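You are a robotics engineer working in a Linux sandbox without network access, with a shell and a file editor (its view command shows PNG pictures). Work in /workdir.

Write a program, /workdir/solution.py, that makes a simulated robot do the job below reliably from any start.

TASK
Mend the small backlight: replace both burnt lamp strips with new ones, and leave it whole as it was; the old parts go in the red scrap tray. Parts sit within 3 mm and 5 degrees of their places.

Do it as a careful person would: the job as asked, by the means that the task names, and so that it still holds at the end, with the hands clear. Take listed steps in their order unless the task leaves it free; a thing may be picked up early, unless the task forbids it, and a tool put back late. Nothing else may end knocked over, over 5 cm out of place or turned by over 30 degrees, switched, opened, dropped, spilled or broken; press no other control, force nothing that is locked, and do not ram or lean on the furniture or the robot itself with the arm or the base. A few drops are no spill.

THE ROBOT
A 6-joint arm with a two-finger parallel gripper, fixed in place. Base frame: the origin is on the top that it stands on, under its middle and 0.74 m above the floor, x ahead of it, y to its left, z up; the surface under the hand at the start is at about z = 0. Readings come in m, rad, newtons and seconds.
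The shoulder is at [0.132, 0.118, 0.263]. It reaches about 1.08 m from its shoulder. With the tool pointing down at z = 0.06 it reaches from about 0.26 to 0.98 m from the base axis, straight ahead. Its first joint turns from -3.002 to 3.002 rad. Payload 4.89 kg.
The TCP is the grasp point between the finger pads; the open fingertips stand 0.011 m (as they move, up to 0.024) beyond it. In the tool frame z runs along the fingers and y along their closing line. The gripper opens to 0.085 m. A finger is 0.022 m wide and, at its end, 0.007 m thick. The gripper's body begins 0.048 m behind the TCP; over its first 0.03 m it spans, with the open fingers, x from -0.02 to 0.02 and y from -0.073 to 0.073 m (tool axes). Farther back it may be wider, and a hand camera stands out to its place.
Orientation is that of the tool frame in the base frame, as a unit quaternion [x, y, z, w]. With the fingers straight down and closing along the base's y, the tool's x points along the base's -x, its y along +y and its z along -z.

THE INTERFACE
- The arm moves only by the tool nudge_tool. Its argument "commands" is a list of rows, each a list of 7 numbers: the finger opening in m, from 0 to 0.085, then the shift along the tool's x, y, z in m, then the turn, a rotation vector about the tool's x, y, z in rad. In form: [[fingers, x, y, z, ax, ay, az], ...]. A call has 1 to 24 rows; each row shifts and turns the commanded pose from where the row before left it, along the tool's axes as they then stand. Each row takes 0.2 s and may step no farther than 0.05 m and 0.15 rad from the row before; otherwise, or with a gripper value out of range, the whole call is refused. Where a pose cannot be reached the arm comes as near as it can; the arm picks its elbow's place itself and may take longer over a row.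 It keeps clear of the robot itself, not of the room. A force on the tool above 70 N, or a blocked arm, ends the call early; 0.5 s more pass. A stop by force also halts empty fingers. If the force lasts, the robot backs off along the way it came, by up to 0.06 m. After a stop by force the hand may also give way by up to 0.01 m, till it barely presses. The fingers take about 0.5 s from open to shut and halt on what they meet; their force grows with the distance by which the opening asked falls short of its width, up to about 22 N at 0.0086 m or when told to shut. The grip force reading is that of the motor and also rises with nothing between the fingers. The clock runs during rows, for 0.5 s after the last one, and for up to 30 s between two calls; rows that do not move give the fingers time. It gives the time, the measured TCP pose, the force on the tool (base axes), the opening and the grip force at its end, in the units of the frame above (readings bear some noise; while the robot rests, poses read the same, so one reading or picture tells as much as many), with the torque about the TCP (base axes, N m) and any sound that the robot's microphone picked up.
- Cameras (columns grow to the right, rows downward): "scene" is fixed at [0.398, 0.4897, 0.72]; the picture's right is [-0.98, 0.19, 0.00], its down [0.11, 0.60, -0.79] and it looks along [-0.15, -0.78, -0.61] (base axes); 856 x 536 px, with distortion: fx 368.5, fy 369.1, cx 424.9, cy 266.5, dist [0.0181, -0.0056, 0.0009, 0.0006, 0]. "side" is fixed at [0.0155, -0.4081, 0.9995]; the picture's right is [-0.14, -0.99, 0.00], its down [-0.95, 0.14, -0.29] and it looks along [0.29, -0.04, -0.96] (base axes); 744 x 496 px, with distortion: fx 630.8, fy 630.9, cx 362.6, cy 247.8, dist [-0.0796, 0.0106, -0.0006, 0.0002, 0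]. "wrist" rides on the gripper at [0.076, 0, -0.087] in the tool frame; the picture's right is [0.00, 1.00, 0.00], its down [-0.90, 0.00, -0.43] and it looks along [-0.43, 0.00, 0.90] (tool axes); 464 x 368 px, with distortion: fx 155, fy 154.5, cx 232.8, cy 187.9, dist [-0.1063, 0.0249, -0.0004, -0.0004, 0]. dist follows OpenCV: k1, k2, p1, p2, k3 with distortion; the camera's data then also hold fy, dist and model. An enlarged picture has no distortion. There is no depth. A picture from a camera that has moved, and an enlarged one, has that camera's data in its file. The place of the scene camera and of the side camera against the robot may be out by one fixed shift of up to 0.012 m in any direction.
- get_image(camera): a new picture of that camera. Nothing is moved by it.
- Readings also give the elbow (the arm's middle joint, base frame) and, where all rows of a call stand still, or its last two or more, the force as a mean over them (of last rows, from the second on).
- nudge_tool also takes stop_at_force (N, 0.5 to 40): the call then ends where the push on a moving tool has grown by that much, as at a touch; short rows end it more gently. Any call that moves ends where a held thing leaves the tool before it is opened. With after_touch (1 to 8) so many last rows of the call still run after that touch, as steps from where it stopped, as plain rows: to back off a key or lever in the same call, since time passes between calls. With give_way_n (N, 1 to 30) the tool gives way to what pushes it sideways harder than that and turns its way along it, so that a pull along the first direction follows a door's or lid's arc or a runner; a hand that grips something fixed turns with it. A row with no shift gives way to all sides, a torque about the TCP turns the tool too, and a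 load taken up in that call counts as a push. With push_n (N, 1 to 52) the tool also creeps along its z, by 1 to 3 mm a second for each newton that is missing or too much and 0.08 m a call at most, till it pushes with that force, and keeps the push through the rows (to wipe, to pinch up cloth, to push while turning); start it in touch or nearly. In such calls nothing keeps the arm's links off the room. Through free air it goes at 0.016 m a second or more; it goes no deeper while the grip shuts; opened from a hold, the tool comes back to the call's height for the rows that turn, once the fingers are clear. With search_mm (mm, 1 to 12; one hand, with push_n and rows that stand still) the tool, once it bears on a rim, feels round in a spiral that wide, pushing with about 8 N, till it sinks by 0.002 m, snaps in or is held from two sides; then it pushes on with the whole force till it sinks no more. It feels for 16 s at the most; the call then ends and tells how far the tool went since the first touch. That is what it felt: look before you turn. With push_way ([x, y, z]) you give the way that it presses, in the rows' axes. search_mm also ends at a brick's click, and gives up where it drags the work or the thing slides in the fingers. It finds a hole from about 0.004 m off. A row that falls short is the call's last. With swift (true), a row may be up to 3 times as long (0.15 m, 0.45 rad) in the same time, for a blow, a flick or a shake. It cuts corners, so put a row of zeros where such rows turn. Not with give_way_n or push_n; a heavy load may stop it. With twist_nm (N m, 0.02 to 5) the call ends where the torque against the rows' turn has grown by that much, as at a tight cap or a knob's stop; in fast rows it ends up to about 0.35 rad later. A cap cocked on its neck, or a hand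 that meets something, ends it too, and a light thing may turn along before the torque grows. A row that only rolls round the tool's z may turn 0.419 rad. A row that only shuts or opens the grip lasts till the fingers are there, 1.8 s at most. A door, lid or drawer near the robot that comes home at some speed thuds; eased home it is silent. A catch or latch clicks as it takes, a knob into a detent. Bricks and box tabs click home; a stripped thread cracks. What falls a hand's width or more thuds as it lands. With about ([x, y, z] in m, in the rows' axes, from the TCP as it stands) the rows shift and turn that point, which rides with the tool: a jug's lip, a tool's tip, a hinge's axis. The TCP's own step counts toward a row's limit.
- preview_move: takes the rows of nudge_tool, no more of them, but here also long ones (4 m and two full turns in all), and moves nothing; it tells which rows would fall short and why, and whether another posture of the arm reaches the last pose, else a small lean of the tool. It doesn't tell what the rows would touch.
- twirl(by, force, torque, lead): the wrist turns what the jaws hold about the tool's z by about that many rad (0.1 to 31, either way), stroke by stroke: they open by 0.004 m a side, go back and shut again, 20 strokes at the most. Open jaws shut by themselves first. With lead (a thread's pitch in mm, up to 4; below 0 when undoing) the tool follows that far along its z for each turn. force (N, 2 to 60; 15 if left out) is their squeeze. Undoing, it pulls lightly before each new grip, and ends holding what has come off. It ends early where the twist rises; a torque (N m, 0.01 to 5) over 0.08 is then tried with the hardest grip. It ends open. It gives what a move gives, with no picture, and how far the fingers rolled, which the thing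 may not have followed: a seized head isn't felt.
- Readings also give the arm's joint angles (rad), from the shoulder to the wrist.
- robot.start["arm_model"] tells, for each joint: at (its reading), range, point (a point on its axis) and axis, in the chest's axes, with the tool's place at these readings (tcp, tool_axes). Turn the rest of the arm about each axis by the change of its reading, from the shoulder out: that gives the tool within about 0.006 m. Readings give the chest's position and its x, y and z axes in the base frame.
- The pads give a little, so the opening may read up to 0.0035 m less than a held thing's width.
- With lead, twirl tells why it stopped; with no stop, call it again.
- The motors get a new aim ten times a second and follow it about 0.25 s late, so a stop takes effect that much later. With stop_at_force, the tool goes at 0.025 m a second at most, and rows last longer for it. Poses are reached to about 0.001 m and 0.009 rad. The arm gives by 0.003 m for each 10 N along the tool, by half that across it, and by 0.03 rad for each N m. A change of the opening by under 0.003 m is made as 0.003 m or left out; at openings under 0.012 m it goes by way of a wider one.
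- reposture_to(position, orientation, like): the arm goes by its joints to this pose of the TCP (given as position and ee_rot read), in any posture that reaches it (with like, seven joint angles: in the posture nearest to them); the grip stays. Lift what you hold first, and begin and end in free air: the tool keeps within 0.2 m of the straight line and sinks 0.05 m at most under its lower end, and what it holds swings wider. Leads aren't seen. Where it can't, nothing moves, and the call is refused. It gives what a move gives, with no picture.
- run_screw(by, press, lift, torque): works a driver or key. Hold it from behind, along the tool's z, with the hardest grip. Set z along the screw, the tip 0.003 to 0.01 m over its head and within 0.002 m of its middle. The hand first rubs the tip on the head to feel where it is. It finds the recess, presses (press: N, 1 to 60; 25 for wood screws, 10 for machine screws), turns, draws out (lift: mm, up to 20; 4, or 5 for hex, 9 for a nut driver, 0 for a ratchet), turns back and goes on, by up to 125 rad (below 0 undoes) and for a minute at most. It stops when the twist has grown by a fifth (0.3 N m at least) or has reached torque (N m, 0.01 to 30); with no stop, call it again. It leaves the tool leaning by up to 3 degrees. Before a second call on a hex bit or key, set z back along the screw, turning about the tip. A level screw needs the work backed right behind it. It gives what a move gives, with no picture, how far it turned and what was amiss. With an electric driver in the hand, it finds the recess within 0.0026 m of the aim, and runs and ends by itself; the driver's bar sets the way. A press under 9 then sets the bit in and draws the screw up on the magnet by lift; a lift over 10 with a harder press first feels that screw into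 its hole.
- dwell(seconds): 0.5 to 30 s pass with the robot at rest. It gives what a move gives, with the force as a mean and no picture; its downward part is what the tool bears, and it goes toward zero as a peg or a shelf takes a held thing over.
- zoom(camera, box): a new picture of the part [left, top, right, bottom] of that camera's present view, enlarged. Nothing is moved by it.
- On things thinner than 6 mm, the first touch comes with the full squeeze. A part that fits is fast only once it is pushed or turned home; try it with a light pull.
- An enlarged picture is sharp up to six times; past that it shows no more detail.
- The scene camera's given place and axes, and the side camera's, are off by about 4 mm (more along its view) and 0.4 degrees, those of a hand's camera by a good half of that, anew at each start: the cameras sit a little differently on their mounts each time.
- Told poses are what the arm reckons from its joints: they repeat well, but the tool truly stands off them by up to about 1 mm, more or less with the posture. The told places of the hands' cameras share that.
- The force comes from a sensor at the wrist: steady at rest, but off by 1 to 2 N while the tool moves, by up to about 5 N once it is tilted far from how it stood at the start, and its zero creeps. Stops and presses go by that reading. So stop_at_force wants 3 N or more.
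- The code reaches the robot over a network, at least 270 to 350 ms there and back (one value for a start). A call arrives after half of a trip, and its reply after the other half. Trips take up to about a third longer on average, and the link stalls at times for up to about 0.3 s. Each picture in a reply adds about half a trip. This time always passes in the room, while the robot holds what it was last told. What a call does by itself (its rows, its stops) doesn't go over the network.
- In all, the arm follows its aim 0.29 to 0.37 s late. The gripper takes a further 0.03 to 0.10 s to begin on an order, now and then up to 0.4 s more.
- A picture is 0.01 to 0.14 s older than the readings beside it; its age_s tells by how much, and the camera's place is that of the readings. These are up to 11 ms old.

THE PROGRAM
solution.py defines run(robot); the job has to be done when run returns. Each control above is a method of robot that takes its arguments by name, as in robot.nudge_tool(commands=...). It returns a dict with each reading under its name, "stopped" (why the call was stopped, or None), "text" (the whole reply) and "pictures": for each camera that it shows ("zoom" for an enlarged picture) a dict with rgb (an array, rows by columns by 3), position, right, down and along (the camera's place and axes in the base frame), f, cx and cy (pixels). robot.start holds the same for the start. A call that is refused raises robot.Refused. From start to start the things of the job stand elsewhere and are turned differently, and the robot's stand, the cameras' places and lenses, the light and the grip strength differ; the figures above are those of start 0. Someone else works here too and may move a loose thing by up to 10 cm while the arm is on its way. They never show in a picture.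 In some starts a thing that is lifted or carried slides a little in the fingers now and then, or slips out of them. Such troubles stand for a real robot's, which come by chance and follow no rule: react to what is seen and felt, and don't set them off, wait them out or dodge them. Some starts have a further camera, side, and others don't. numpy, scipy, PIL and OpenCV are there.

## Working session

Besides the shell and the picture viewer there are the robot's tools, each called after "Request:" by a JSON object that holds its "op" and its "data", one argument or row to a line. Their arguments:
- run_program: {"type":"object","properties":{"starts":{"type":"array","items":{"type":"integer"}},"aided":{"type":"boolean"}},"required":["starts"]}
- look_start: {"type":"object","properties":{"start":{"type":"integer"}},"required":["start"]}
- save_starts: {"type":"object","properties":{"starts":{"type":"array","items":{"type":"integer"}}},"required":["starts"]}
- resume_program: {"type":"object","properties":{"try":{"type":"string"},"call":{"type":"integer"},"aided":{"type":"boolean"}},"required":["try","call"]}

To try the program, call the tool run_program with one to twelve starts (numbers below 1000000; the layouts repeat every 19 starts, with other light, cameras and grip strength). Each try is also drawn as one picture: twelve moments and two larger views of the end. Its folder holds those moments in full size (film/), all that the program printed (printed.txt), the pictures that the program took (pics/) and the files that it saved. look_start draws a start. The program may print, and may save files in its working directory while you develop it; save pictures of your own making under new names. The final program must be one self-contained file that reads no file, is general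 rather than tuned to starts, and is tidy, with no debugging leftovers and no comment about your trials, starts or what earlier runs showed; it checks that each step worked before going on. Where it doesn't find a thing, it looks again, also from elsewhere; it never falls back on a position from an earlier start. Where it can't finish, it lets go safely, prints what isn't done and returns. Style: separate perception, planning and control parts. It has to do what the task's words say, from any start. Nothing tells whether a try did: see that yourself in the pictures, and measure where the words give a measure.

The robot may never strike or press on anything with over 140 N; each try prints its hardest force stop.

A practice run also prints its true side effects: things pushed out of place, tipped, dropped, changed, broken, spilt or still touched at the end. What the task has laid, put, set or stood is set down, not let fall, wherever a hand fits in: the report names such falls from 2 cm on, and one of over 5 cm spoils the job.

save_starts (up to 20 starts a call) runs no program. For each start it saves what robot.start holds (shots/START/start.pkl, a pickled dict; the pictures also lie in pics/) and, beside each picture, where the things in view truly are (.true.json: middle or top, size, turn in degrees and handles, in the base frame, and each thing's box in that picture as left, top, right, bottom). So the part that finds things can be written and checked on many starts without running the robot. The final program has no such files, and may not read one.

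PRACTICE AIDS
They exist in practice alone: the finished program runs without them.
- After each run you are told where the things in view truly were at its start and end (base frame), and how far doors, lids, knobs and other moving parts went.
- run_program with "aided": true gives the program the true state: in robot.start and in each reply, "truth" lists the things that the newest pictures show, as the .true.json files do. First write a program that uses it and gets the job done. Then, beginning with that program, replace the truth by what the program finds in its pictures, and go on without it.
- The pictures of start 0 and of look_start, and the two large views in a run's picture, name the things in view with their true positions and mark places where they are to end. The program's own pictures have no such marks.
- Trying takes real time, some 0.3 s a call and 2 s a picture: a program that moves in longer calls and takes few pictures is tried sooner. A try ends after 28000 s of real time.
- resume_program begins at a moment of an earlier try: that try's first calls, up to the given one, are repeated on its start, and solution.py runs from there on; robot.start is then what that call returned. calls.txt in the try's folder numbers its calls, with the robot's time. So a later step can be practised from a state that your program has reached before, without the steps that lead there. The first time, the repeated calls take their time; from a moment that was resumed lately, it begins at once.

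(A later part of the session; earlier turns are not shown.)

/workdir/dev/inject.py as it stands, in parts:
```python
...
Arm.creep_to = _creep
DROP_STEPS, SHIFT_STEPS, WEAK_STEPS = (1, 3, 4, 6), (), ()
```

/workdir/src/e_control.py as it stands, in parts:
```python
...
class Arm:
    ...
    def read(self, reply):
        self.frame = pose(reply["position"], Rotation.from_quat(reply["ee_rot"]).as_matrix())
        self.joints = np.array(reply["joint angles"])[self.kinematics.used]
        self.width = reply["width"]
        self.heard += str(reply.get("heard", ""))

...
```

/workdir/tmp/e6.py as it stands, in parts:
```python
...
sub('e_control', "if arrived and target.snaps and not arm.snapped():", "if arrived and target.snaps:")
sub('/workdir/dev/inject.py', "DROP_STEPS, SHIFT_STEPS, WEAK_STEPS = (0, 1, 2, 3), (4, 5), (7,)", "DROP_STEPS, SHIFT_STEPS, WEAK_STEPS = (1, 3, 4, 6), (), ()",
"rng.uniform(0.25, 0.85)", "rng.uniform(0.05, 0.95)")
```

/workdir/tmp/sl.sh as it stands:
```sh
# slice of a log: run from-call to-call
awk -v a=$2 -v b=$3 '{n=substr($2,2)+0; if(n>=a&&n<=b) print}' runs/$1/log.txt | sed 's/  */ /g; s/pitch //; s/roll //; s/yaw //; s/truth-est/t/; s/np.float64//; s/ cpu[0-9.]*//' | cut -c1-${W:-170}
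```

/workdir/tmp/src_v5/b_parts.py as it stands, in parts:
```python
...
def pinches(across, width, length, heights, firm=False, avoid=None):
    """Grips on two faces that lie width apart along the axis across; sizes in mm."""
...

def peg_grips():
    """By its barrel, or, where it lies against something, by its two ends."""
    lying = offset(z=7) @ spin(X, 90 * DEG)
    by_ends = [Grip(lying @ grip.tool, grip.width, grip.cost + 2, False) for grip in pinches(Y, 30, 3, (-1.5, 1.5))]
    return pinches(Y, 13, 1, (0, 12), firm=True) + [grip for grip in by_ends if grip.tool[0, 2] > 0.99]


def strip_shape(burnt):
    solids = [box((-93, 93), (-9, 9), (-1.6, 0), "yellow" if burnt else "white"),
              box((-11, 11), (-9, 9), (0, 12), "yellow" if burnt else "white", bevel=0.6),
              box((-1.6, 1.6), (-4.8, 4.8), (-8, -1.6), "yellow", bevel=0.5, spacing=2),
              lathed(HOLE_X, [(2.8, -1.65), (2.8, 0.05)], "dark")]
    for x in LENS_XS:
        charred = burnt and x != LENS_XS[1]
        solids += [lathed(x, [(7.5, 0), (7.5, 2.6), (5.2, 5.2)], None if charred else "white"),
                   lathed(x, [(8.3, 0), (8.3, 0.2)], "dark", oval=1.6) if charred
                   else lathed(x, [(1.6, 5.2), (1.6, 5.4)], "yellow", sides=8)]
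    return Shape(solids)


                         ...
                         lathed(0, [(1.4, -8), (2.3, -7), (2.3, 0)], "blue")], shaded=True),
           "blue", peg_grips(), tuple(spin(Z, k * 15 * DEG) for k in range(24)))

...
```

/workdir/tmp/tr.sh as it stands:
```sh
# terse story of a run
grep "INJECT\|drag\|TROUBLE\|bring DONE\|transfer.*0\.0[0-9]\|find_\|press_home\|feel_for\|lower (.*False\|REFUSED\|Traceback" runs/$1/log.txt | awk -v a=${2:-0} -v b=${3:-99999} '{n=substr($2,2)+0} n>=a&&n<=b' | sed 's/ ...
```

```bash
cd /workdir && for r in runs/023_* runs/022_*; do echo == $r; grep -B12 "missed a peg" $r/log.txt | grep "transfer\|missed\|g0 " | sed 's/  */ /g; s/pitch //; s/roll //; s/yaw //; s/np.float64//g; s/ cpu[0-9.]*//' | cut -c1-150; done
```

```text
== runs/023_start342
 297.6 #181 transfer ('peg', 'backlight', 36, (2.33, 0.03, '[-304.9 -66.8 35.8 | -176.8 -45.7 -0.3]'))
 297.6 #181 transfer ('peg', 'backlight', 24, None)
 297.6 #185 transfer ('peg', 'peg block', 48, ((1.17), 0.013000000000000001, '[21.4 35.3 40.3 | 180.0 -45.0 -0.0]'))
 323.3 #192 mv1 g0 f- [-303.9 -67.7 36.2 | -177.1 -45.3 -0.1] F [ 1.3 -2.1 5.8] w22.3/31 
 323.3 #192 take TROUBLE the fingers missed a peg
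 339.2 #203 transfer ('peg', 'backlight', 96, None)
 339.2 #203 transfer ('peg', 'backlight', 96, None)
 339.2 #205 transfer ('peg', 'backlight', 36, ((3.16), 0.03, '[-303.3 -61.2 35.1 | -166.6 -45.9 -0.3]'))
 339.2 #205 transfer ('peg', 'backlight', 24, None)
 339.2 #209 transfer ('peg', 'peg block', 48, ((1.17), 0.013000000000000001, '[21.4 35.3 40.3 | 180.0 -45.0 -0.0]'))
 364.9 #216 mv1 g0 f- [-303.1 -61.9 35.7 | -166.9 -45.9 -0.3] F [ 1.2 -2.9 7.7] w22.0/31 stopped in row 1: the force on the tool passed its limit at 7
 364.9 #216 take TROUBLE the fingers missed a peg
== runs/023_start343
 429.3 #481 transfer ('peg', 'backlight', 24, ((1.23), 0.013000000000000001, '[-256.6 -107.0 47.8 | -164.2 -15.7 0.5]'))
 455.5 #488 mv1 g0 f- [-255.5 -107.8 56.8 | -164.2 -15.3 0.0] F [ 1.1 -0.5 8.5] w4.4/30 
 455.5 #488 take TROUBLE the fingers missed a peg
== runs/023_start345
== runs/023_start347
== runs/023_start350
== runs/023_start352
 282.8 #181 transfer ('peg', 'backlight', 96, None)
 282.8 #181 transfer ('peg', 'backlight', 24, None)
 282.8 #186 transfer ('peg', 'peg block', 48, ((0.77), 0.013000000000000001, '[15.5 43.3 41.4 | 29.9 30.0 -0.0]'))
 317.5 #193 mv1 g0 f- [-249.2 -80.5 38.8 | -88.9 -2.4 0.1] F [0.3 0.6 1.6] w21.3/23 
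 317.5 #193 take TROUBLE the fingers missed a peg
== runs/023_start355
== runs/023_start356
 341.0 #210 transfer ('peg', 'peg block', 48, None)
 341.0 #210 transfer ('peg', 'peg block', 48, None)
 341.0 #210 transfer ('peg', 'peg block', 48, None)
 341.0 #210 transfer ('peg', 'backlight', 96, None)
 341.0 #210 transfer ('peg', 'backlight', 96, None)
 341.0 #212 transfer ('peg', 'backlight', 36, (2.33, 0.03, '[18.9 -38.2 42.7 | -14.1 0.6 -0.1]'))
 341.0 #214 transfer ('peg', 'peg block', 48, ((0.77), 0.013000000000000001, '[17.7 34.9 41.6 | -0.0 30.0 -0.0]'))
 371.9 #221 mv1 g0 f- [19.0 -38.5 43.3 | -13.6 0.3 -0.0] F [0.1 0.4 1.3] w22.5/26 
 371.9 #221 take TROUBLE the fingers missed a peg
 386.2 #232 transfer ('peg', 'peg block', 48, None)
 386.2 #232 transfer ('peg', 'peg block', 48, None)
 386.2 #232 transfer ('peg', 'backlight', 96, None)
 386.2 #232 transfer ('peg', 'backlight', 96, None)
 386.2 #234 transfer ('peg', 'backlight', 36, ((3.24), 0.03, '[18.6 -37.3 43.5 | 167.4 -0.5 -0.0]'))
 386.2 #236 transfer ('peg', 'peg block', 48, ((0.77), 0.013000000000000001, '[17.7 34.9 41.6 | -0.0 30.0 -0.0]'))
 426.3 #244 mv1 g0 f- [19.3 -36.2 43.6 | 167.3 -0.6 0.6] F [-0.5 0.3 0.9] w22.5/26 
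 426.3 #244 take TROUBLE the fingers missed a peg
 440.9 #255 transfer ('peg', 'peg block', 48, None)
 440.9 #255 transfer ('peg', 'peg block', 48, None)
 440.9 #255 transfer ('peg', 'backlight', 96, None)
 440.9 #255 transfer ('peg', 'backlight', 96, None)
 440.9 #257 transfer ('peg', 'backlight', 36, (2.33, 0.03, '[18.8 -35.4 42.3 | -10.3 0.1 -0.4]'))
 440.9 #259 transfer ('peg', 'peg block', 48, ((0.77), 0.013000000000000001, '[17.7 34.9 41.6 | -0.0 30.0 -0.0]'))
 476.8 #267 mv1 g0 f- [18.2 -35.4 44.1 | -10.1 -0.2 -0.8] F [-0.4 0.2 3.6] w22.7/26 
 476.8 #267 take TROUBLE the fingers missed a peg
== runs/022_start301
 121.4 #71 transfer ('peg', 'peg block', 48, None)
 121.4 #71 transfer ('peg', 'backlight', 96, None)
 121.4 #71 transfer ('peg', 'backlight', 96, None)
 121.4 #73 transfer ('peg', 'backlight', 36, (2.25, 0.03, '[-230.4 -106.7 37.1 | -176.0 -1.4 -0.1]'))
 121.4 #78 transfer ('peg', 'peg block', 48, ((1.17), 0.013000000000000001, '[21.2 35.0 40.6 | 180.0 -45.0 0.0]'))
 148.7 #85 mv1 g0 f- [-228.9 -106.8 37.5 | -176.1 -1.6 -0.4] F [-0.2 -0.1 0.7] w12.4/33 
 148.7 #85 take TROUBLE the fingers missed a peg
== runs/022_start306
== runs/022_start311
 738.4 #499 transfer ('peg', 'peg block', 48, None)
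 738.4 #499 transfer ('peg', 'peg block', 48, None)
 738.4 #499 transfer ('peg', 'peg block', 48, None)
 738.4 #499 transfer ('peg', 'peg block', 48, None)
 738.4 #501 transfer ('peg', 'backlight', 96, (0.04, 0.013000000000000001, '[50.1 -56.4 48.7 | -89.9 -0.0 0.0]'))
 751.3 #508 mv1 g0 f- [54.8 -54.3 51.3 | -90.3 0.3 0.3] F [ 0.4 -0.4 1.9] w16.4/23 
 751.3 #508 take TROUBLE the fingers missed a peg
 754.6 #510 bring TROUBLE the fingers missed a peg
== runs/022_start316
 120.4 #71 transfer ('peg', 'backlight', 96, None)
 120.4 #73 transfer ('peg', 'backlight', 36, (2.33, 0.03, '[-187.3 -56.2 43.6 | -21.4 -13.8 0.2]'))
 120.4 #73 transfer ('peg', 'peg block', 48, None)
 120.4 #73 transfer ('peg', 'peg block', 48, None)
 120.4 #78 transfer ('peg', 'backlight', 96, ((1.17), 0.013000000000000001, '[21.5 35.1 40.2 | 179.9 -45.0 0.0]'))
 157.0 #85 mv1 g0 f- [-186.8 -56.3 43.6 | -21.4 -13.3 -0.2] F [-0.1 -0.7 -0. ] w12.8/40 
 157.0 #85 take TROUBLE the fingers missed a peg
== runs/022_start320
 415.5 #264 transfer ('peg', 'backlight', 36, (2.33, 0.03, '[-262.8 -72.6 39.1 | -87.9 -17.6 -0.8]'))
 415.5 #264 transfer ('peg', 'backlight', 24, None)
 415.5 #271 transfer ('peg', 'peg block', 48, ((1.17), 0.013000000000000001, '[21.2 34.8 40.3 | 180.0 -45.0 0.0]'))
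 446.2 #278 mv1 g0 f- [-262.4 -71.8 41.0 | -88.0 -17.1 -0.5] F [1.7 1. 6.9] w21.3/41 
 446.2 #278 take TROUBLE the fingers missed a peg
== runs/022_start327
```

```bash
cd /workdir && for r in runs/023_* runs/022_*; do echo == $r; grep "transfer.*0\.03,\|transfer.*0\.03)" $r/log.txt | sed 's/  */ /g; s/pitch //; s/roll //; s/yaw //; s/np.float64//g; s/ cpu[0-9.]*//' | cut -c1-150; done
```

```text
== runs/023_start342
 297.6 #181 transfer ('peg', 'backlight', 36, (2.33, 0.03, '[-304.9 -66.8 35.8 | -176.8 -45.7 -0.3]'))
 339.2 #205 transfer ('peg', 'backlight', 36, ((3.16), 0.03, '[-303.3 -61.2 35.1 | -166.6 -45.9 -0.3]'))
== runs/023_start343
 787.3 #1005 transfer ('peg', 'backlight', 36, (2.02, 0.03, '[-122.3 -73.9 41.8 | 172.1 -1.0 -0.1]'))
== runs/023_start345
== runs/023_start347
== runs/023_start350
== runs/023_start352
 282.8 #166 transfer ('peg', 'backlight', 36, ((3.16), 0.03, '[-250.2 -80.9 38.4 | -89.2 -2.2 0.2]'))
 332.3 #206 transfer ('peg', 'backlight', 36, (2.33, 0.03, '[-249.1 -81.1 37.2 | 94.7 0.2 -0.1]'))
== runs/023_start355
== runs/023_start356
 341.0 #212 transfer ('peg', 'backlight', 36, (2.33, 0.03, '[18.9 -38.2 42.7 | -14.1 0.6 -0.1]'))
 386.2 #234 transfer ('peg', 'backlight', 36, ((3.24), 0.03, '[18.6 -37.3 43.5 | 167.4 -0.5 -0.0]'))
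 440.9 #257 transfer ('peg', 'backlight', 36, (2.33, 0.03, '[18.8 -35.4 42.3 | -10.3 0.1 -0.4]'))
== runs/022_start301
 121.4 #73 transfer ('peg', 'backlight', 36, (2.25, 0.03, '[-230.4 -106.7 37.1 | -176.0 -1.4 -0.1]'))
== runs/022_start306
== runs/022_start311
== runs/022_start316
 120.4 #73 transfer ('peg', 'backlight', 36, (2.33, 0.03, '[-187.3 -56.2 43.6 | -21.4 -13.8 0.2]'))
 189.3 #108 transfer ('peg', 'backlight', 36, (2.33, 0.03, '[-182.6 -66.3 41.5 | -154.7 2.0 0.1]'))
== runs/022_start320
 415.5 #264 transfer ('peg', 'backlight', 36, (2.33, 0.03, '[-262.8 -72.6 39.1 | -87.9 -17.6 -0.8]'))
 460.0 #293 transfer ('peg', 'backlight', 36, (2.33, 0.03, '[-260.8 -73.0 38.4 | 85.6 16.4 0.8]'))
== runs/022_start327
```

```bash
cd /workdir && W=190 sh tmp/sl.sh 023_start343 481 492; sh tmp/tr.sh 023_start356 200 400; sh tmp/tr.sh 023_start343 380 1100
```

```text
 429.3 #481 transfer ('peg', 'backlight', 24, ((1.23), 0.013000000000000001, '[-256.6 -107.0 47.8 | -164.2 -15.7 0.5]'))
 449.1 #483 mv14 g21 f- [-256.6 -106.3 70.7 | -164.5 -15.8 0.7] F [ 0.1 -0.2 -0.6] w21.2/0 
 449.1 #485 fit036 peg n1 like 0.90 [-270.2 -111.3 20.1 | -149.0 -0.2 0.1] moved [-0.2 0.2 0. ] [-0.2 0.6 0. ] t [-0. -0.9 -0.1]
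 451.9 #486 mv2 g21 f6 [-256.7 -107.7 58.2 | -163.7 -15.1 -0.0] F [-0.2 0.4 -0.4] w21.2/0 
 453.9 #487 mv5 g21 f6 [-256.3 -107.8 53.3 | -164.2 -15.0 -0.0] F [-0.1 0.5 -0.1] w21.2/0 
 455.5 #488 mv1 g0 f- [-255.5 -107.8 56.8 | -164.2 -15.3 0.0] F [ 1.1 -0.5 8.5] w4.4/30 
 455.5 #488 take TROUBLE the fingers missed a peg
 457.7 #489 mv1 g22 f- [-255.7 -107.8 56.9 | -164.2 -15.1 -0.1] F [-0.2 0.2 -0.6] w22.1/0 
 459.6 #490 mv4 g22 f- [-257.1 -107.5 78.7 | -164.2 -15.0 -0.0] F [-0.2 0.3 -0.9] w22.1/0 
 459.6 #490 get_clear
 462.6 #492 mv6 g85 f- [-196.6 -92.5 123.8 | -165.2 -0.1 0.1] F [ 0.1 -0.7 -0.4] w85.1/0 
 462.6 #492 look_from
#210 find_part
#212 transfer ('peg', 'backlight', 36, (2.33, 0.03, '[18.9 -38.2 42.7 | -14.1 0.6 -0.1]'))
#214 transfer ('peg', 'peg block', 48, ((0.77), 0.013, '[17.7 34.9 41.6 | -0.0 30.0 -0.0]'))
#221 take !! the fingers missed a peg
#232 find_part
#234 transfer ('peg', 'backlight', 36, ((3.24), 0.03, '[18.6 -37.3 43.5 | 167.4 -0.5 -0.0]'))
#236 transfer ('peg', 'peg block', 48, ((0.77), 0.013, '[17.7 34.9 41.6 | -0.0 30.0 -0.0]'))
#244 take !! the fingers missed a peg
#255 find_part
#257 transfer ('peg', 'backlight', 36, (2.33, 0.03, '[18.8 -35.4 42.3 | -10.3 0.1 -0.4]'))
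#259 transfer ('peg', 'peg block', 48, ((0.77), 0.013, '[17.7 34.9 41.6 | -0.0 30.0 -0.0]'))
#267 take !! the fingers missed a peg
#278 find_part
#280 transfer ('peg', 'backlight', 36, ((1.53), 0.013, '[18.9 -46.2 43.0 | -99.2 -0.3 14.6]'))
#282 transfer ('peg', 'peg block', 48, ((0.77), 0.013, '[17.7 34.9 41.6 | -0.0 30.0 -0.0]'))
#295 lower !! row 2: the held thing left the tool; the commanded pose is now the measured one)
#295 leave !! row 2: the held thing left the tool; the commanded pose is now the measured one)
#306 find_part
#308 transfer ('peg', 'peg block', 48, ((1.17), 0.013, '[16.5 36.6 41.4 | 0.8 30.1 -1.0]'))
#328 bring DONE peg -> peg block real 848
#355 transfer ('burnt strip', 'scrap tray', 144, ((1.14), 0.022, '[65.2 0.2 48.9 | 0.1 45.0 -0.0]'))
#375 bring DONE burnt strip -> scrap tray real 914
#377 transfer ('new strip', 'backlight', 1, ((0.24), 0.018, '[-380.1 -3.6 36.6 | -47.5 -6.4 7.5]'))
#388 INJECT drop new strip [-291.2 -1.8 68.5 | -55.5 -3.9 5.9]
#390 leave !! injected slip
#453 find_part
#481 transfer ('peg', 'backlight', 24, ((1.23), 0.013, '[-256.6 -107.0 47.8 | -164.2 -15.7 0.5]'))
#488 take !! the fingers missed a peg
#603 find_part
#690 transfer ('peg', 'backlight', 24, ((1.03), 0.013, '[-256.2 -107.5 46.0 | 16.7 30.0 0.0]'))
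#697 take !! row 5: the force 
#790 find_part
#918 transfer ('peg', 'backlight', 24, ((1.23), 0.013, '[-258.6 -104.2 47.6 | -147.9 -14.8 -0.1]'))
#939 bring DONE peg -> backlight real 1053
#970 transfer ('peg', 'peg block', 48, ((1.03), 0.013, '[50.3 -46.2 51.8 | -90.0 -15.0 0.0]'))
#980 INJECT drop peg [-124.5 -86.8 64.4 | -122.8 1.8 -0.1]
#982 leave !! injected slip
#1003 find_part
#1005 transfer ('peg', 'backlight', 36, (2.02, 0.03, '[-122.3 -73.9 41.8 | 172.1 -1.0 -0.1]'))
#1014 transfer ('peg', 'backlight', 96, ((1.17), 0.013, '[21.2 34.9 40.6 | 179.9 -45.0 0.0]'))
#1040 find_part
#1046 transfer ('peg', 'backlight', 96, ((1.29), 0.013, '[19.9 34.8 41.5 | -179.4 -45.2 -0.9]'))
#1066 leave !! a peg is not where it was expected
#1076 find_part
```

```bash
cd /workdir && W=170 sh tmp/sl.sh 023_start343 388 481 | grep -v "preview\|look_from\|fit0[0-9]* new strip n1[0-9][0-9]" | tail -42; echo; W=190 sh tmp/sl.sh 023_start343 603 700 | grep -v preview | tail -14
```

```text
 425.3 #449 mv10 g85 f- [-166.2 -144.5 166.9 | -120.8 -3.7 14.7] F [ 0.1 -1.4 -0.7] w85.1/0 
 429.3 #452 mv10 g85 f- [-297.0 18.0 151.8 | -119.5 -14.6 -4.1] F [ 0.6 0.1 -0.9] w85.1/0 
 429.3 #453 fit035 peg n76 like 0.92 [-270.4 -111.2 20.1 | -149.1 -0.8 0.3] moved [ 0.7 -0.7 -44.7] [ 0.2 -1. 0.4] t [-0.2 -1.1 -0.1]
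 429.3 #453 find_part
 429.3 #481 transfer ('peg', 'backlight', 24, ((1.23), 0.013000000000000001, '[-256.6 -107.0 47.8 | -164.2 -15.7 0.5]'))

 512.9 #603 fit037 peg n76 like 0.95 [-270.6 -111.8 20.0 | -148.3 0.0 -0.0] moved [ 0.6 0.2 -0.2] [-0.1 0.2 0.7] t [ 0.5 -0.3 0. ]
 512.9 #603 find_part
 512.9 #690 transfer ('peg', 'backlight', 24, ((1.03), 0.013000000000000001, '[-256.2 -107.5 46.0 | 16.7 30.0 0.0]'))
 562.6 #692 mv24 g21 f- [-270.1 -64.4 120.5 | 94.8 7.7 23.1] F [ 0.1 0.7 -0.9] w21.2/0 
 566.6 #693 mv15 g21 f- [-255.6 -106.8 71.6 | 16.7 29.9 0.0] F [-0.1 0.9 -1.1] w20.7/0 
 566.6 #695 fit038 peg n1 like 0.82 [-270.9 -112.2 20.0 | -148.2 -0.0 0.0] moved [0.5 0.2 0. ] [ 0. -0. 0.1] t [ 0.9 -0.7 0. ]
 569.5 #696 mv2 g21 f6 [-257.0 -108.1 56.4 | 16.7 29.9 0.0] F [ 0.1 1. -0.1] w20.7/0 
 571.5 #697 mv5 g21 f6 [-256.2 -107.7 46.5 | 16.7 29.9 0.0] F [-0.2 1.4 -0.1] w21.2/0 stopped in row 5: the force on the tool changed by as much as was aske
 571.5 #697 take TROUBLE the arm did not arrive (stopped in row 5: the force on the tool changed by as much as was asked; the commanded pose now lies on the row's line, as far along as the t
 573.6 #698 mv5 g21 f- [-256.1 -107.4 82.6 | 16.7 29.9 0.0] F [-0.1 1.3 -1.2] w21.2/0 
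 573.6 #698 get_clear
 579.9 #700 mv24 g85 f- [-255.9 -66.6 128.0 | 169.0 -18.5 6.3] F [-0.3 0.9 -0.8] w85.1/0 
```

```bash
cd /workdir && sh tmp/tr.sh 023_start343 0 480; W=200 sh tmp/sl.sh 023_start343 300 450 | grep -v "look_from" | awk '/preview/{c++; if(c>6) next} {print}' | tail -40
```

```text
#191 transfer ('peg', 'peg block', 48, (0.35, 0.013, '[-150.0 -46.9 49.4 | -90.0 -45.0 0.0]'))
#211 bring DONE peg -> peg block real 377
#213 transfer ('burnt strip', 'scrap tray', 144, ((0.24), 0.018, '[-150.0 0.4 47.1 | -90.1 -0.0 -0.0]'))
#223 INJECT drop burnt strip [174.9 8.1 64.2 | -90.3 0.1 -0.1]
#225 leave !! injected slip
#236 find_part
#238 transfer ('burnt strip', 'scrap tray', 144, ((0.34), 0.022, '[175.3 7.7 47.4 | 179.8 4.8 0.1]'))
#257 bring DONE burnt strip -> scrap tray real 467
#259 transfer ('new strip', 'backlight', 1, ((0.32), 0.018, '[-269.7 30.8 45.9 | -90.0 -14.9 0.0]'))
#280 bring DONE new strip -> backlight real 519
#326 transfer ('peg', 'backlight', 24, ((0.89), 0.013, '[-260.9 -108.7 48.2 | -164.5 -30.0 0.0]'))
#336 INJECT drop peg [-269.6 -111.4 64.8 | -149.5 0.2 0.1]
#338 leave !! injected slip
#453 find_part
 330.5 #300 preview: would fall short: row 20, 21, 22, 23, 24 (row 20: the arm would meet the robot's body; short by 0.048 m and 0.0 rad; no clear posture reaches the last pose from
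 330.5 #301 preview: would fall short: row 20, 21, 22, 23, 24 (row 20: the arm would meet the robot's body; short by 0.006 m and 0.175 rad; no clear posture reaches the last pose fr
 330.5 #302 preview: would fall short: row 20, 21, 22, 23, 24 (row 20: the arm would meet the robot's body; short by 0.037 m and 0.0 rad; no clear posture reaches the last pose from
 330.5 #303 preview: would fall short: row 22 (row 22: the arm would meet the robot's body; short by 0.008 m and 0.0 rad; another posture of the arm reaches the last pose)
 330.5 #304 preview: would fall short: row 22 (row 22: the arm would meet the robot's body; short by 0.009 m and 0.0 rad; another posture of the arm reaches the last pose)
 330.5 #305 preview: would fall short: row 16, 17, 18, 19, 21, 22 (row 16: the arm would meet the robot's body; short by 0.008 m and 0.105 rad; no clear posture reaches the last pos
 330.5 #326 transfer ('peg', 'backlight', 24, ((0.89), 0.013000000000000001, '[-260.9 -108.7 48.2 | -164.5 -30.0 0.0]'))
 358.1 #328 mv14 g21 f- [-260.7 -108.1 82.9 | -164.5 -29.9 -0.1] F [ 0. 0.7 -0.8] w20.7/0 
 358.1 #330 fit033 fixture7 n1 like 0.92 [-299.5 -111.3 0.2 | 0.2 0.0 0.0] moved [0.4 0.1 0.2] [ 0. 0. -0.2] 
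 358.1 #330 fit034 peg n1 like 0.84 [-269.5 -111.2 20.7 | -149.8 0.0 0.0] moved [ 0. -0. 0.4] [ 0. 0. -0.] t [-0.1 -0.3 -0.7]
 361.5 #331 mv3 g21 f6 [-261.0 -109.2 58.3 | -165.0 -30.2 0.0] F [-0.3 1.3 -0.5] w20.7/0 
 363.5 #332 mv5 g21 f6 [-260.2 -108.7 48.9 | -164.9 -30.2 0.0] F [ 0. 1.3 -0.4] w20.7/0 
 364.9 #333 mv1 g0 f- [-260.1 -108.7 48.9 | -164.5 -29.8 0.0] F [ 0.1 1.4 -0.5] w12.9/34 
 368.0 #334 mv6 g0 f38 [-260.2 -108.8 93.2 | -164.5 -29.8 0.0] F [ 0. 1.8 -1.2] w12.9/34 
 368.0 #334 take
 368.0 #335 placement [-150.2 -55.4 23.1 | -105.0 -0.0 0.0]
 369.7 #336 mv1 g0 f- [-260.3 -108.8 93.1 | -164.5 -29.8 0.0] F [-0.2 1.3 -1.4] w12.9/34 
 369.7 #336 INJECT drop peg [-269.6 -111.4 64.8 | -149.5 0.2 0.1]
 371.5 #337 mv1 g21 f- [-260.3 -108.8 93.1 | -164.5 -29.8 0.0] F [ 0. 1.4 -1.3] w20.7/0 
 372.9 #338 mv1 g0 f- [-260.3 -108.8 93.1 | -164.5 -29.8 0.0] F [ 0. 1.4 -1.3] w0.0/28 
 372.9 #338 leave TROUBLE injected slip
 374.3 #339 mv1 g21 f- [-260.3 -108.8 93.1 | -164.5 -29.8 0.0] F [ 0. 1.4 -1.3] w20.7/0 
 375.9 #340 mv3 g21 f- [-260.3 -108.6 113.4 | -164.5 -29.8 0.0] F [ 0. 1. -1.1] w20.7/0 
 375.9 #340 get_clear
 379.4 #342 mv8 g85 f- [-195.8 -93.4 167.8 | -164.9 -0.1 -0.2] F [-0.1 -0.3 -0.2] w85.1/0 
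 425.3 #449 mv10 g85 f- [-166.2 -144.5 166.9 | -120.8 -3.7 14.7] F [ 0.1 -1.4 -0.7] w85.1/0 
```

```bash
cd /workdir && ls runs | awk -F'start' '{print $0, $2%19}' | awk '$2==1 || $2==3' ; grep -c preview runs/020_*/log.txt
```

```text
005_start1 1
006_start1 1
012_start3 3
013_start1 1
015_start20 1
015_start22 3
016_start39 1
017_start96 1
020_start193 3
020_start210 1
020_start229 1
023_start343 1
023_start345 3
runs/020_start193/log.txt:0
runs/020_start196/log.txt:0
runs/020_start199/log.txt:0
runs/020_start201/log.txt:0
runs/020_start202/log.txt:1
runs/020_start204/log.txt:0
runs/020_start207/log.txt:0
runs/020_start210/log.txt:194
runs/020_start213/log.txt:0
runs/020_start229/log.txt:196
```

```bash
cd /workdir && cat tmp/ed.py | head -30 && python3 - <<'E'
import re
p='src/b_parts.py'; s=open(p).read()
a=s.index('def peg_grips():'); b=s.index('def strip_shape(burnt):')
s=s[:a]+s[b:]
s=s.replace('''           "blue", peg_grips(), tuple(''','''           "blue", pinches(Y, 13, 1, (0, 12), firm=True), tuple(''')
open(p,'w').write(s)
p='dev/inject.py'; s=open(p).read()
s=s.replace('DROP_STEPS, SHIFT_STEPS, WEAK_STEPS = (1, 3, 4, 6), (), ()','DROP_STEPS, SHIFT_STEPS, WEAK_STEPS = (0, 3, 4, 7), (), ()')
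open(p,'w').write(s)
E
grep -n "to_do" src/f_job.py; grep INJECT runs/023_start342/log.txt; sh build.sh dev/inject.py
```

```text
def sub(f,*pairs):
    p=f'/workdir/src/{f}.py' if '/' not in f else f; s=open(p).read()
    for a,b in zip(pairs[::2],pairs[1::2]):
        assert s.count(a)==1,(f,s.count(a),a)
        s=s.replace(a,b)
    open(p,'w').write(s)
def between(f,a,b,new):
    p=f'/workdir/src/{f}.py'; s=open(p).read(); assert s.count(a)==1,(a,s.count(a)); i=s.index(a); j=len(s) if b is None else s.index(b,i+1)
    open(p,'w').write(s[:i]+new+s[j:])
17:        self.to_do = ["find the backlight"]
123:        self.to_do = [f"{step} of strip {slot + 1}" for slot in slots for step in
125:        self.to_do.append("make sure that the burnt strips have stayed in the tray")
131:                self.to_do.pop(0)
134:        self.to_do.pop(0)
150:    print("Not done: " + "; ".join(job.to_do) + "." if job.to_do else "The backlight is mended.")
 122.4 #70  INJECT drop burnt strip [-32.3 4.7 65.5 | yaw -90.3 pitch -0.2 roll -0.3]
 265.7 #152 INJECT drop peg [-270.5 -111.8 65.3 | yaw -120.1 pitch 0.0 roll 0.1]
 585.0 #334 INJECT drop peg [-212.2 -101.9 65.5 | yaw -114.5 pitch 0.2 roll -0.1]
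 686.5 #402 INJECT drop new strip [-65.5 9.4 65.3 | yaw -89.8 pitch -0.1 roll 0.3]
1926 solution.py
```

Request:
{"op": "run_program", "data": {
  "starts": [342,356,361,363,366,369,372,375],
  "aided": true
}}

```text
start 342: the program ran to its end; ended at 852 s after 482 calls; force stops 0; side effects: none; picture: runs/024_start342/film.png
truly, at the start (base frame, m): white lamp strip middle [0.401, -0.163, 0.018], turned 55.0 degrees; spacer peg middle [0.236, -0.37, 0.03], turned -90.0 degrees; white lamp strip middle [0.292, -0.47, 0.025], turned -90.0 degrees; spacer peg middle [0.236, -0.47, 0.03], turned -90.0 degrees; white lamp strip middle [0.317, -0.25, 0.022], turned -90.0 degrees; spacer peg middle [0.236, -0.57, 0.03], turned -90.0 degrees; white lamp strip middle [0.292, -0.67, 0.025], turned -90.0 degrees; spacer peg middle [0.236, -0.67, 0.03], turned -90.0 degrees; burnt lamp strip middle [0.292, -0.37, 0.025], turned -90.0 degrees; burnt lamp strip middle [0.292, -0.57, 0.025], turned -90.0 degrees; scrap tray top [0.292, -0.825, 0.012], turned -90.0 degrees; backlight pan middle [0.292, -0.52, 0.017], turned -90.0 degrees; grey job board middle [0.292, -0.525, 0.01], turned -90.0 degrees; red scrap tray middle [0.292, -0.825, 0.021], turned -90.0 degrees
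truly, at the end (base frame, m): white lamp strip middle [0.292, -0.37, 0.025], turned -90.0 degrees; spacer peg middle [0.236, -0.37, 0.029], turned -79.0 degrees; white lamp strip middle [0.292, -0.47, 0.025], turned -90.0 degrees; spacer peg middle [0.236, -0.47, 0.03], turned -90.0 degrees; white lamp strip middle [0.292, -0.57, 0.025], turned -90.0 degrees; spacer peg middle [0.236, -0.57, 0.03], turned -89.0 degrees; white lamp strip middle [0.292, -0.67, 0.025], turned -90.0 degrees; spacer peg middle [0.236, -0.67, 0.03], turned -90.0 degrees; burnt lamp strip middle [0.306, -0.843, 0.022], turned -90.0 degrees; burnt lamp strip middle [0.28, -0.807, 0.022], turned -90.0 degrees; scrap tray top [0.292, -0.825, 0.012], turned -90.0 degrees; red scrap tray middle [0.292, -0.825, 0.021], turned -90.0 degrees; backlight pan middle [0.292, -0.52, 0.017], turned -90.0 degrees; grey job board middle [0.292, -0.525, 0.01], turned -90.0 degrees; leaflet middle [0.556, -0.575, 0.133], turned -90.0 degrees
The backlight is mended.

start 356: the program ran to its end; ended at 1220 s after 582 calls; force stops 0; side effects: none; picture: runs/024_start356/film.png
truly, at the start (base frame, m): white lamp strip middle [0.856, -0.289, 0.015], turned -137.0 degrees; spacer peg middle [0.63, -0.236, 0.03], turned -180.0 degrees; white lamp strip middle [0.53, -0.292, 0.025], turned -180.0 degrees; spacer peg middle [0.53, -0.236, 0.03], turned -180.0 degrees; white lamp strip middle [0.75, -0.317, 0.022], turned 180.0 degrees; spacer peg middle [0.43, -0.236, 0.03], turned -180.0 degrees; white lamp strip middle [0.33, -0.292, 0.025], turned -180.0 degrees; spacer peg middle [0.33, -0.236, 0.03], turned -180.0 degrees; burnt lamp strip middle [0.63, -0.292, 0.025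], turned -180.0 degrees; burnt lamp strip middle [0.43, -0.292, 0.025], turned -180.0 degrees; scrap tray top [0.175, -0.292, 0.012], turned -180.0 degrees
truly, at the end (base frame, m): white lamp strip middle [0.43, -0.292, 0.025], turned 180.0 degrees; spacer peg middle [0.63, -0.236, 0.029], turned 28.0 degrees; white lamp strip middle [0.53, -0.292, 0.025], turned -180.0 degrees; spacer peg middle [0.53, -0.236, 0.03], turned -180.0 degrees; white lamp strip middle [0.63, -0.292, 0.025], turned -180.0 degrees; spacer peg middle [0.43, -0.236, 0.029], turned 16.0 degrees; white lamp strip middle [0.33, -0.292, 0.025], turned -180.0 degrees; spacer peg middle [0.33, -0.236, 0.03], turned -180.0 degrees; burnt lamp strip middle [0.193, -0.306, 0.022], turned 179.0 degrees; burnt lamp strip middle [0.167, -0.305, 0.021], turned 180.0 degrees; scrap tray top [0.175, -0.292, 0.012], turned 180.0 degrees; red scrap tray middle [0.175, -0.292, 0.021], turned 180.0 degrees; backlight pan middle [0.48, -0.292, 0.017], turned -180.0 degrees; leaflet middle [0.45, -0.54, 0.133], turned -180.0 degrees; grey job board middle [0.475, -0.292, 0.01], turned 180.0 degrees
The backlight is mended.

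start 361: the program ran to its end; ended at 677 s after 407 calls; force stops 0; side effects: none; picture: runs/024_start361/film.png
truly, at the start (base frame, m): white lamp strip middle [0.401, -0.163, 0.018], turned 55.0 degrees; spacer peg middle [0.236, -0.37, 0.03], turned -90.0 degrees; white lamp strip middle [0.292, -0.47, 0.025], turned -90.0 degrees; spacer peg middle [0.236, -0.47, 0.03], turned -90.0 degrees; white lamp strip middle [0.317, -0.25, 0.022], turned -90.0 degrees; spacer peg middle [0.236, -0.57, 0.03], turned -90.0 degrees; white lamp strip middle [0.292, -0.67, 0.025], turned -90.0 degrees; spacer peg middle [0.236, -0.67, 0.03], turned -90.0 degrees; burnt lamp strip middle [0.292, -0.37, 0.025], turned -90.0 degrees; burnt lamp strip middle [0.292, -0.57, 0.025], turned -90.0 degrees; scrap tray top [0.292, -0.825, 0.012], turned -90.0 degrees; leaflet middle [0.556, -0.575, 0.133], turned -90.0 degrees; backlight pan middle [0.292, -0.52, 0.017], turned -90.0 degrees; grey job board middle [0.292, -0.525, 0.01], turned -90.0 degrees
truly, at the end (base frame, m): white lamp strip middle [0.292, -0.37, 0.025], turned -90.0 degrees; spacer peg middle [0.236, -0.37, 0.029], turned -117.0 degrees; white lamp strip middle [0.292, -0.47, 0.025], turned -90.0 degrees; spacer peg middle [0.236, -0.47, 0.03], turned -90.0 degrees; white lamp strip middle [0.292, -0.57, 0.025], turned -90.0 degrees; spacer peg middle [0.236, -0.57, 0.029], turned -41.0 degrees; white lamp strip middle [0.292, -0.67, 0.025], turned -90.0 degrees; spacer peg middle [0.236, -0.67, 0.03], turned -90.0 degrees; burnt lamp strip middle [0.305, -0.843, 0.022], turned -90.0 degrees; burnt lamp strip middle [0.279, -0.807, 0.022], turned -90.0 degrees; scrap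 tray top [0.292, -0.825, 0.012], turned -90.0 degrees; red scrap tray middle [0.292, -0.825, 0.021], turned -90.0 degrees; backlight pan middle [0.292, -0.52, 0.017], turned -90.0 degrees; grey job board middle [0.292, -0.525, 0.01], turned -90.0 degrees; leaflet middle [0.556, -0.575, 0.133], turned -90.0 degrees
The backlight is mended.

start 363: the program ran to its end; ended at 1137 s after 635 calls; force stops 0; side effects: none; picture: runs/024_start363/film.png
truly, at the start (base frame, m): white lamp strip middle [0.317, -0.19, 0.022], turned -90.0 degrees; spacer peg middle [0.236, -0.37, 0.03], turned -90.0 degrees; white lamp strip middle [0.292, -0.47, 0.025], turned -90.0 degrees; spacer peg middle [0.236, -0.47, 0.03], turned -90.0 degrees; white lamp strip middle [0.317, -0.25, 0.022], turned -90.0 degrees; spacer peg middle [0.236, -0.57, 0.03], turned -90.0 degrees; white lamp strip middle [0.292, -0.67, 0.025], turned -90.0 degrees; spacer peg middle [0.236, -0.67, 0.03], turned -90.0 degrees; burnt lamp strip middle [0.292, -0.37, 0.025], turned -90.0 degrees; burnt lamp strip middle [0.292, -0.57, 0.025], turned -90.0 degrees; scrap tray top [0.292, -0.825, 0.012], turned -90.0 degrees; leaflet middle [0.552, -0.494, 0.133], turned -91.0 degrees; backlight pan middle [0.292, -0.52, 0.017], turned -90.0 degrees; grey job board middle [0.292, -0.525, 0.01], turned -90.0 degrees
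truly, at the end (base frame, m): white lamp strip middle [0.292, -0.57, 0.025], turned -90.0 degrees; spacer peg middle [0.236, -0.37, 0.029], turned -175.0 degrees; white lamp strip middle [0.292, -0.47, 0.025], turned -90.0 degrees; spacer peg middle [0.236, -0.47, 0.03], turned -90.0 degrees; white lamp strip middle [0.292, -0.37, 0.025], turned -90.0 degrees; spacer peg middle [0.236, -0.569, 0.03], turned -56.0 degrees; white lamp strip middle [0.292, -0.67, 0.025], turned -90.0 degrees; spacer peg middle [0.236, -0.67, 0.03], turned -90.0 degrees; burnt lamp strip middle [0.307, -0.843, 0.022], turned -90.0 degrees; burnt lamp strip middle [0.281, -0.807, 0.022], turned -90.0 degrees; scrap tray top [0.292, -0.825, 0.012], turned -90.0 degrees; red scrap tray middle [0.292, -0.825, 0.021], turned -90.0 degrees; backlight pan middle [0.292, -0.52, 0.017], turned -90.0 degrees; grey job board middle [0.292, -0.525, 0.01], turned -90.0 degrees; leaflet middle [0.552, -0.494, 0.133], turned -91.0 degrees
The backlight is mended.

start 366: the program ran to its end; ended at 874 s after 505 calls; force stops 0; side effects: none; picture: runs/024_start366/film.png
truly, at the start (base frame, m): white lamp strip middle [0.344, -0.108, 0.018], turned 92.0 degrees; spacer peg middle [0.236, -0.32, 0.03], turned -90.0 degrees; white lamp strip middle [0.292, -0.42, 0.025], turned -90.0 degrees; spacer peg middle [0.236, -0.42, 0.03], turned -90.0 degrees; white lamp strip middle [0.317, -0.2, 0.022], turned -90.0 degrees; spacer peg middle [0.236, -0.52, 0.03], turned -90.0 degrees; white lamp strip middle [0.292, -0.62, 0.025], turned -90.0 degrees; spacer peg middle [0.236, -0.62, 0.03], turned -90.0 degrees; burnt lamp strip middle [0.292, -0.32, 0.025], turned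 -90.0 degrees; burnt lamp strip middle [0.292, -0.52, 0.025], turned -90.0 degrees; scrap tray top [0.292, -0.775, 0.012], turned -90.0 degrees; leaflet middle [0.57, -0.48, 0.133], turned -92.0 degrees
truly, at the end (base frame, m): white lamp strip middle [0.292, -0.52, 0.025], turned -90.0 degrees; spacer peg middle [0.236, -0.32, 0.029], turned 118.0 degrees; white lamp strip middle [0.292, -0.42, 0.025], turned -90.0 degrees; spacer peg middle [0.236, -0.42, 0.03], turned -90.0 degrees; white lamp strip middle [0.292, -0.32, 0.025], turned -90.0 degrees; spacer peg middle [0.236, -0.52, 0.029], turned -77.0 degrees; white lamp strip middle [0.292, -0.62, 0.025], turned -90.0 degrees; spacer peg middle [0.236, -0.62, 0.03], turned -90.0 degrees; burnt lamp strip middle [0.306, -0.794, 0.022], turned -90.0 degrees; burnt lamp strip middle [0.28, -0.757, 0.022], turned -90.0 degrees; scrap tray top [0.292, -0.775, 0.012], turned -90.0 degrees; red scrap tray middle [0.292, -0.775, 0.021], turned -90.0 degrees; backlight pan middle [0.292, -0.47, 0.017], turned -90.0 degrees; grey job board middle [0.292, -0.475, 0.01], turned -90.0 degrees; leaflet middle [0.57, -0.48, 0.133], turned -92.0 degrees
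The backlight is mended.

start 369: the program ran to its end; ended at 682 s after 402 calls; force stops 0; side effects: none; picture: runs/024_start369/film.png
truly, at the start (base frame, m): white lamp strip middle [0.863, -0.315, 0.01], turned -163.0 degrees; spacer peg middle [0.63, -0.236, 0.03], turned 180.0 degrees; white lamp strip middle [0.53, -0.292, 0.025], turned 180.0 degrees; spacer peg middle [0.53, -0.236, 0.03], turned 180.0 degrees; white lamp strip middle [0.75, -0.317, 0.022], turned 180.0 degrees; spacer peg middle [0.43, -0.236, 0.03], turned 180.0 degrees; white lamp strip middle [0.33, -0.292, 0.025], turned 180.0 degrees; spacer peg middle [0.33, -0.236, 0.03], turned 180.0 degrees; burnt lamp strip middle [0.63, -0.292, 0.025], turned 180.0 degrees; burnt lamp strip middle [0.43, -0.292, 0.025], turned 180.0 degrees; scrap tray top [0.175, -0.292, 0.012], turned 180.0 degrees; red scrap tray middle [0.175, -0.292, 0.021], turned 180.0 degrees; leaflet middle [0.514, -0.554, 0.133], turned 176.0 degrees
truly, at the end (base frame, m): white lamp strip middle [0.63, -0.292, 0.025], turned 180.0 degrees; spacer peg middle [0.63, -0.236, 0.029], turned 7.0 degrees; white lamp strip middle [0.53, -0.292, 0.025], turned -180.0 degrees; spacer peg middle [0.53, -0.236, 0.03], turned -180.0 degrees; white lamp strip middle [0.43, -0.292, 0.025], turned -180.0 degrees; spacer peg middle [0.43, -0.236, 0.029], turned -168.0 degrees; white lamp strip middle [0.33, -0.292, 0.025], turned -180.0 degrees; spacer peg middle [0.33, -0.236, 0.03], turned -180.0 degrees; burnt lamp strip middle [0.193, -0.305, 0.022], turned -180.0 degrees; burnt lamp strip middle [0.166, -0.305, 0.021], turned 180.0 degrees; scrap tray top [0.175, -0.292, 0.012],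 turned 180.0 degrees; red scrap tray middle [0.175, -0.292, 0.021], turned 180.0 degrees; backlight pan middle [0.48, -0.292, 0.017], turned -180.0 degrees; grey job board middle [0.475, -0.292, 0.01], turned 180.0 degrees
The backlight is mended.

start 372: the program ran to its end; ended at 939 s after 553 calls; force stops 0; side effects: none; picture: runs/024_start372/film.png
truly, at the start (base frame, m): white lamp strip middle [0.331, -0.22, 0.022], turned 100.0 degrees; spacer peg middle [0.236, -0.37, 0.03], turned -90.0 degrees; white lamp strip middle [0.292, -0.47, 0.025], turned -90.0 degrees; spacer peg middle [0.236, -0.47, 0.03], turned -90.0 degrees; white lamp strip middle [0.317, -0.25, 0.022], turned -90.0 degrees; spacer peg middle [0.236, -0.57, 0.03], turned -90.0 degrees; white lamp strip middle [0.292, -0.67, 0.025], turned -90.0 degrees; spacer peg middle [0.236, -0.67, 0.03], turned -90.0 degrees; burnt lamp strip middle [0.292, -0.37, 0.025], turned -90.0 degrees; burnt lamp strip middle [0.292, -0.57, 0.025], turned -90.0 degrees; scrap tray top [0.292, -0.825, 0.012], turned -90.0 degrees; backlight pan middle [0.292, -0.52, 0.017], turned -90.0 degrees; grey job board middle [0.292, -0.525, 0.01], turned -90.0 degrees
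truly, at the end (base frame, m): white lamp strip middle [0.292, -0.57, 0.025], turned -90.0 degrees; spacer peg middle [0.236, -0.37, 0.029], turned -76.0 degrees; white lamp strip middle [0.292, -0.47, 0.025], turned -90.0 degrees; spacer peg middle [0.236, -0.47, 0.03], turned -90.0 degrees; white lamp strip middle [0.292, -0.37, 0.025], turned -90.0 degrees; spacer peg middle [0.236, -0.57, 0.029], turned 104.0 degrees; white lamp strip middle [0.292, -0.67, 0.025], turned -90.0 degrees; spacer peg middle [0.236, -0.67, 0.03], turned -90.0 degrees; burnt lamp strip middle [0.305, -0.844, 0.022], turned -90.0 degrees; burnt lamp strip middle [0.279, -0.808, 0.022], turned -90.0 degrees; scrap tray top [0.292, -0.825, 0.012], turned -90.0 degrees; red scrap tray middle [0.292, -0.825, 0.021], turned -90.0 degrees; backlight pan middle [0.292, -0.52, 0.017], turned -90.0 degrees; grey job board middle [0.292, -0.525, 0.01], turned -90.0 degrees; leaflet middle [0.566, -0.577, 0.133], turned -91.0 degrees
The backlight is mended.

start 375: the program ran to its end; ended at 1172 s after 613 calls; force stops 0; side effects: none; picture: runs/024_start375/film.png
truly, at the start (base frame, m): white lamp strip middle [0.856, -0.289, 0.015], turned -137.0 degrees; spacer peg middle [0.63, -0.236, 0.03], turned -180.0 degrees; white lamp strip middle [0.53, -0.292, 0.025], turned -180.0 degrees; spacer peg middle [0.53, -0.236, 0.03], turned -180.0 degrees; white lamp strip middle [0.75, -0.317, 0.022], turned 180.0 degrees; spacer peg middle [0.43, -0.236, 0.03], turned -180.0 degrees; white lamp strip middle [0.33, -0.292, 0.025], turned -180.0 degrees; spacer peg middle [0.33, -0.236, 0.03], turned -180.0 degrees; burnt lamp strip middle [0.63, -0.292, 0.025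], turned -180.0 degrees; burnt lamp strip middle [0.43, -0.292, 0.025], turned -180.0 degrees; scrap tray top [0.175, -0.292, 0.012], turned -180.0 degrees; red scrap tray middle [0.175, -0.292, 0.021], turned -180.0 degrees; leaflet middle [0.45, -0.54, 0.133], turned -180.0 degrees; backlight pan middle [0.48, -0.292, 0.017], turned -180.0 degrees; grey job board middle [0.475, -0.292, 0.01], turned -180.0 degrees
truly, at the end (base frame, m): white lamp strip middle [0.43, -0.292, 0.025], turned 180.0 degrees; spacer peg middle [0.63, -0.236, 0.029], turned -39.0 degrees; white lamp strip middle [0.53, -0.292, 0.025], turned 180.0 degrees; spacer peg middle [0.53, -0.236, 0.03], turned 180.0 degrees; white lamp strip middle [0.63, -0.292, 0.025], turned -180.0 degrees; spacer peg middle [0.43, -0.237, 0.03], turned -80.0 degrees; white lamp strip middle [0.33, -0.292, 0.025], turned 180.0 degrees; spacer peg middle [0.33, -0.236, 0.03], turned 180.0 degrees; burnt lamp strip middle [0.193, -0.306, 0.022], turned 180.0 degrees; burnt lamp strip middle [0.166, -0.306, 0.021], turned 180.0 degrees; scrap tray top [0.175, -0.292, 0.012], turned -180.0 degrees; red scrap tray middle [0.175, -0.292, 0.021], turned -180.0 degrees; backlight pan middle [0.48, -0.292, 0.017], turned 180.0 degrees; grey job board middle [0.475, -0.292, 0.01], turned 180.0 degrees; leaflet middle [0.45, -0.54, 0.133], turned -180.0 degrees
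The backlight is mended.
```

```bash
cd /workdir; for r in runs/024_*; do echo == $r $(awk '/ take /{n++} / drag (TROUBLE|cpu| )/{d++} /bring DONE/{printf "%d/%d ", n, d; n=0; d=0}' $r/log.txt); grep -h TROUBLE $r/log.txt | grep -v injected | sed 's/^ *[0-9.]* //' | cut -c1-110 | awk '{k=$1; if(k!=p) print; p=k}'; done
```

```text
== runs/024_start342 3/0 1/0 1/0 2/0 4/1 1/0 1/0 2/0
#338 leave TROUBLE a peg does not sit right
== runs/024_start356 5/3 1/0 1/0 2/0 2/0 1/0 1/0 3/3
#107 take TROUBLE the fingers missed a peg
#164 take TROUBLE the fingers missed a peg
#539 leave TROUBLE a peg is not where it was expected
== runs/024_start361 4/0 1/0 1/0 2/0 2/0 1/0 1/0 2/0
== runs/024_start363 2/0 1/0 1/0 4/0 4/1 1/0 1/0 5/0
#556 leave TROUBLE the peg block is not where it was
#569 take TROUBLE a peg is not where it was expected
== runs/024_start366 2/0 1/0 1/0 5/1 2/0 1/0 1/0 2/0
#235 take TROUBLE the arm did not arrive (stopped in row 5: the force on the tool changed by as much as was as
== runs/024_start369 3/1 1/0 1/0 2/0 2/0 1/0 1/0 2/0
== runs/024_start372 3/0 1/0 1/0 2/0 4/0 1/0 5/0 2/0
#305 leave TROUBLE a peg is not where it was expected
#364 take TROUBLE a new strip is not where it was expected
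== runs/024_start375 4/3 1/0 1/0 2/0 3/0 1/0 1/0 5/0
#122 take TROUBLE the fingers missed a peg
#356 lower TROUBLE a peg has slipped from the fingers
#506 leave TROUBLE a peg is not where it was expected
```

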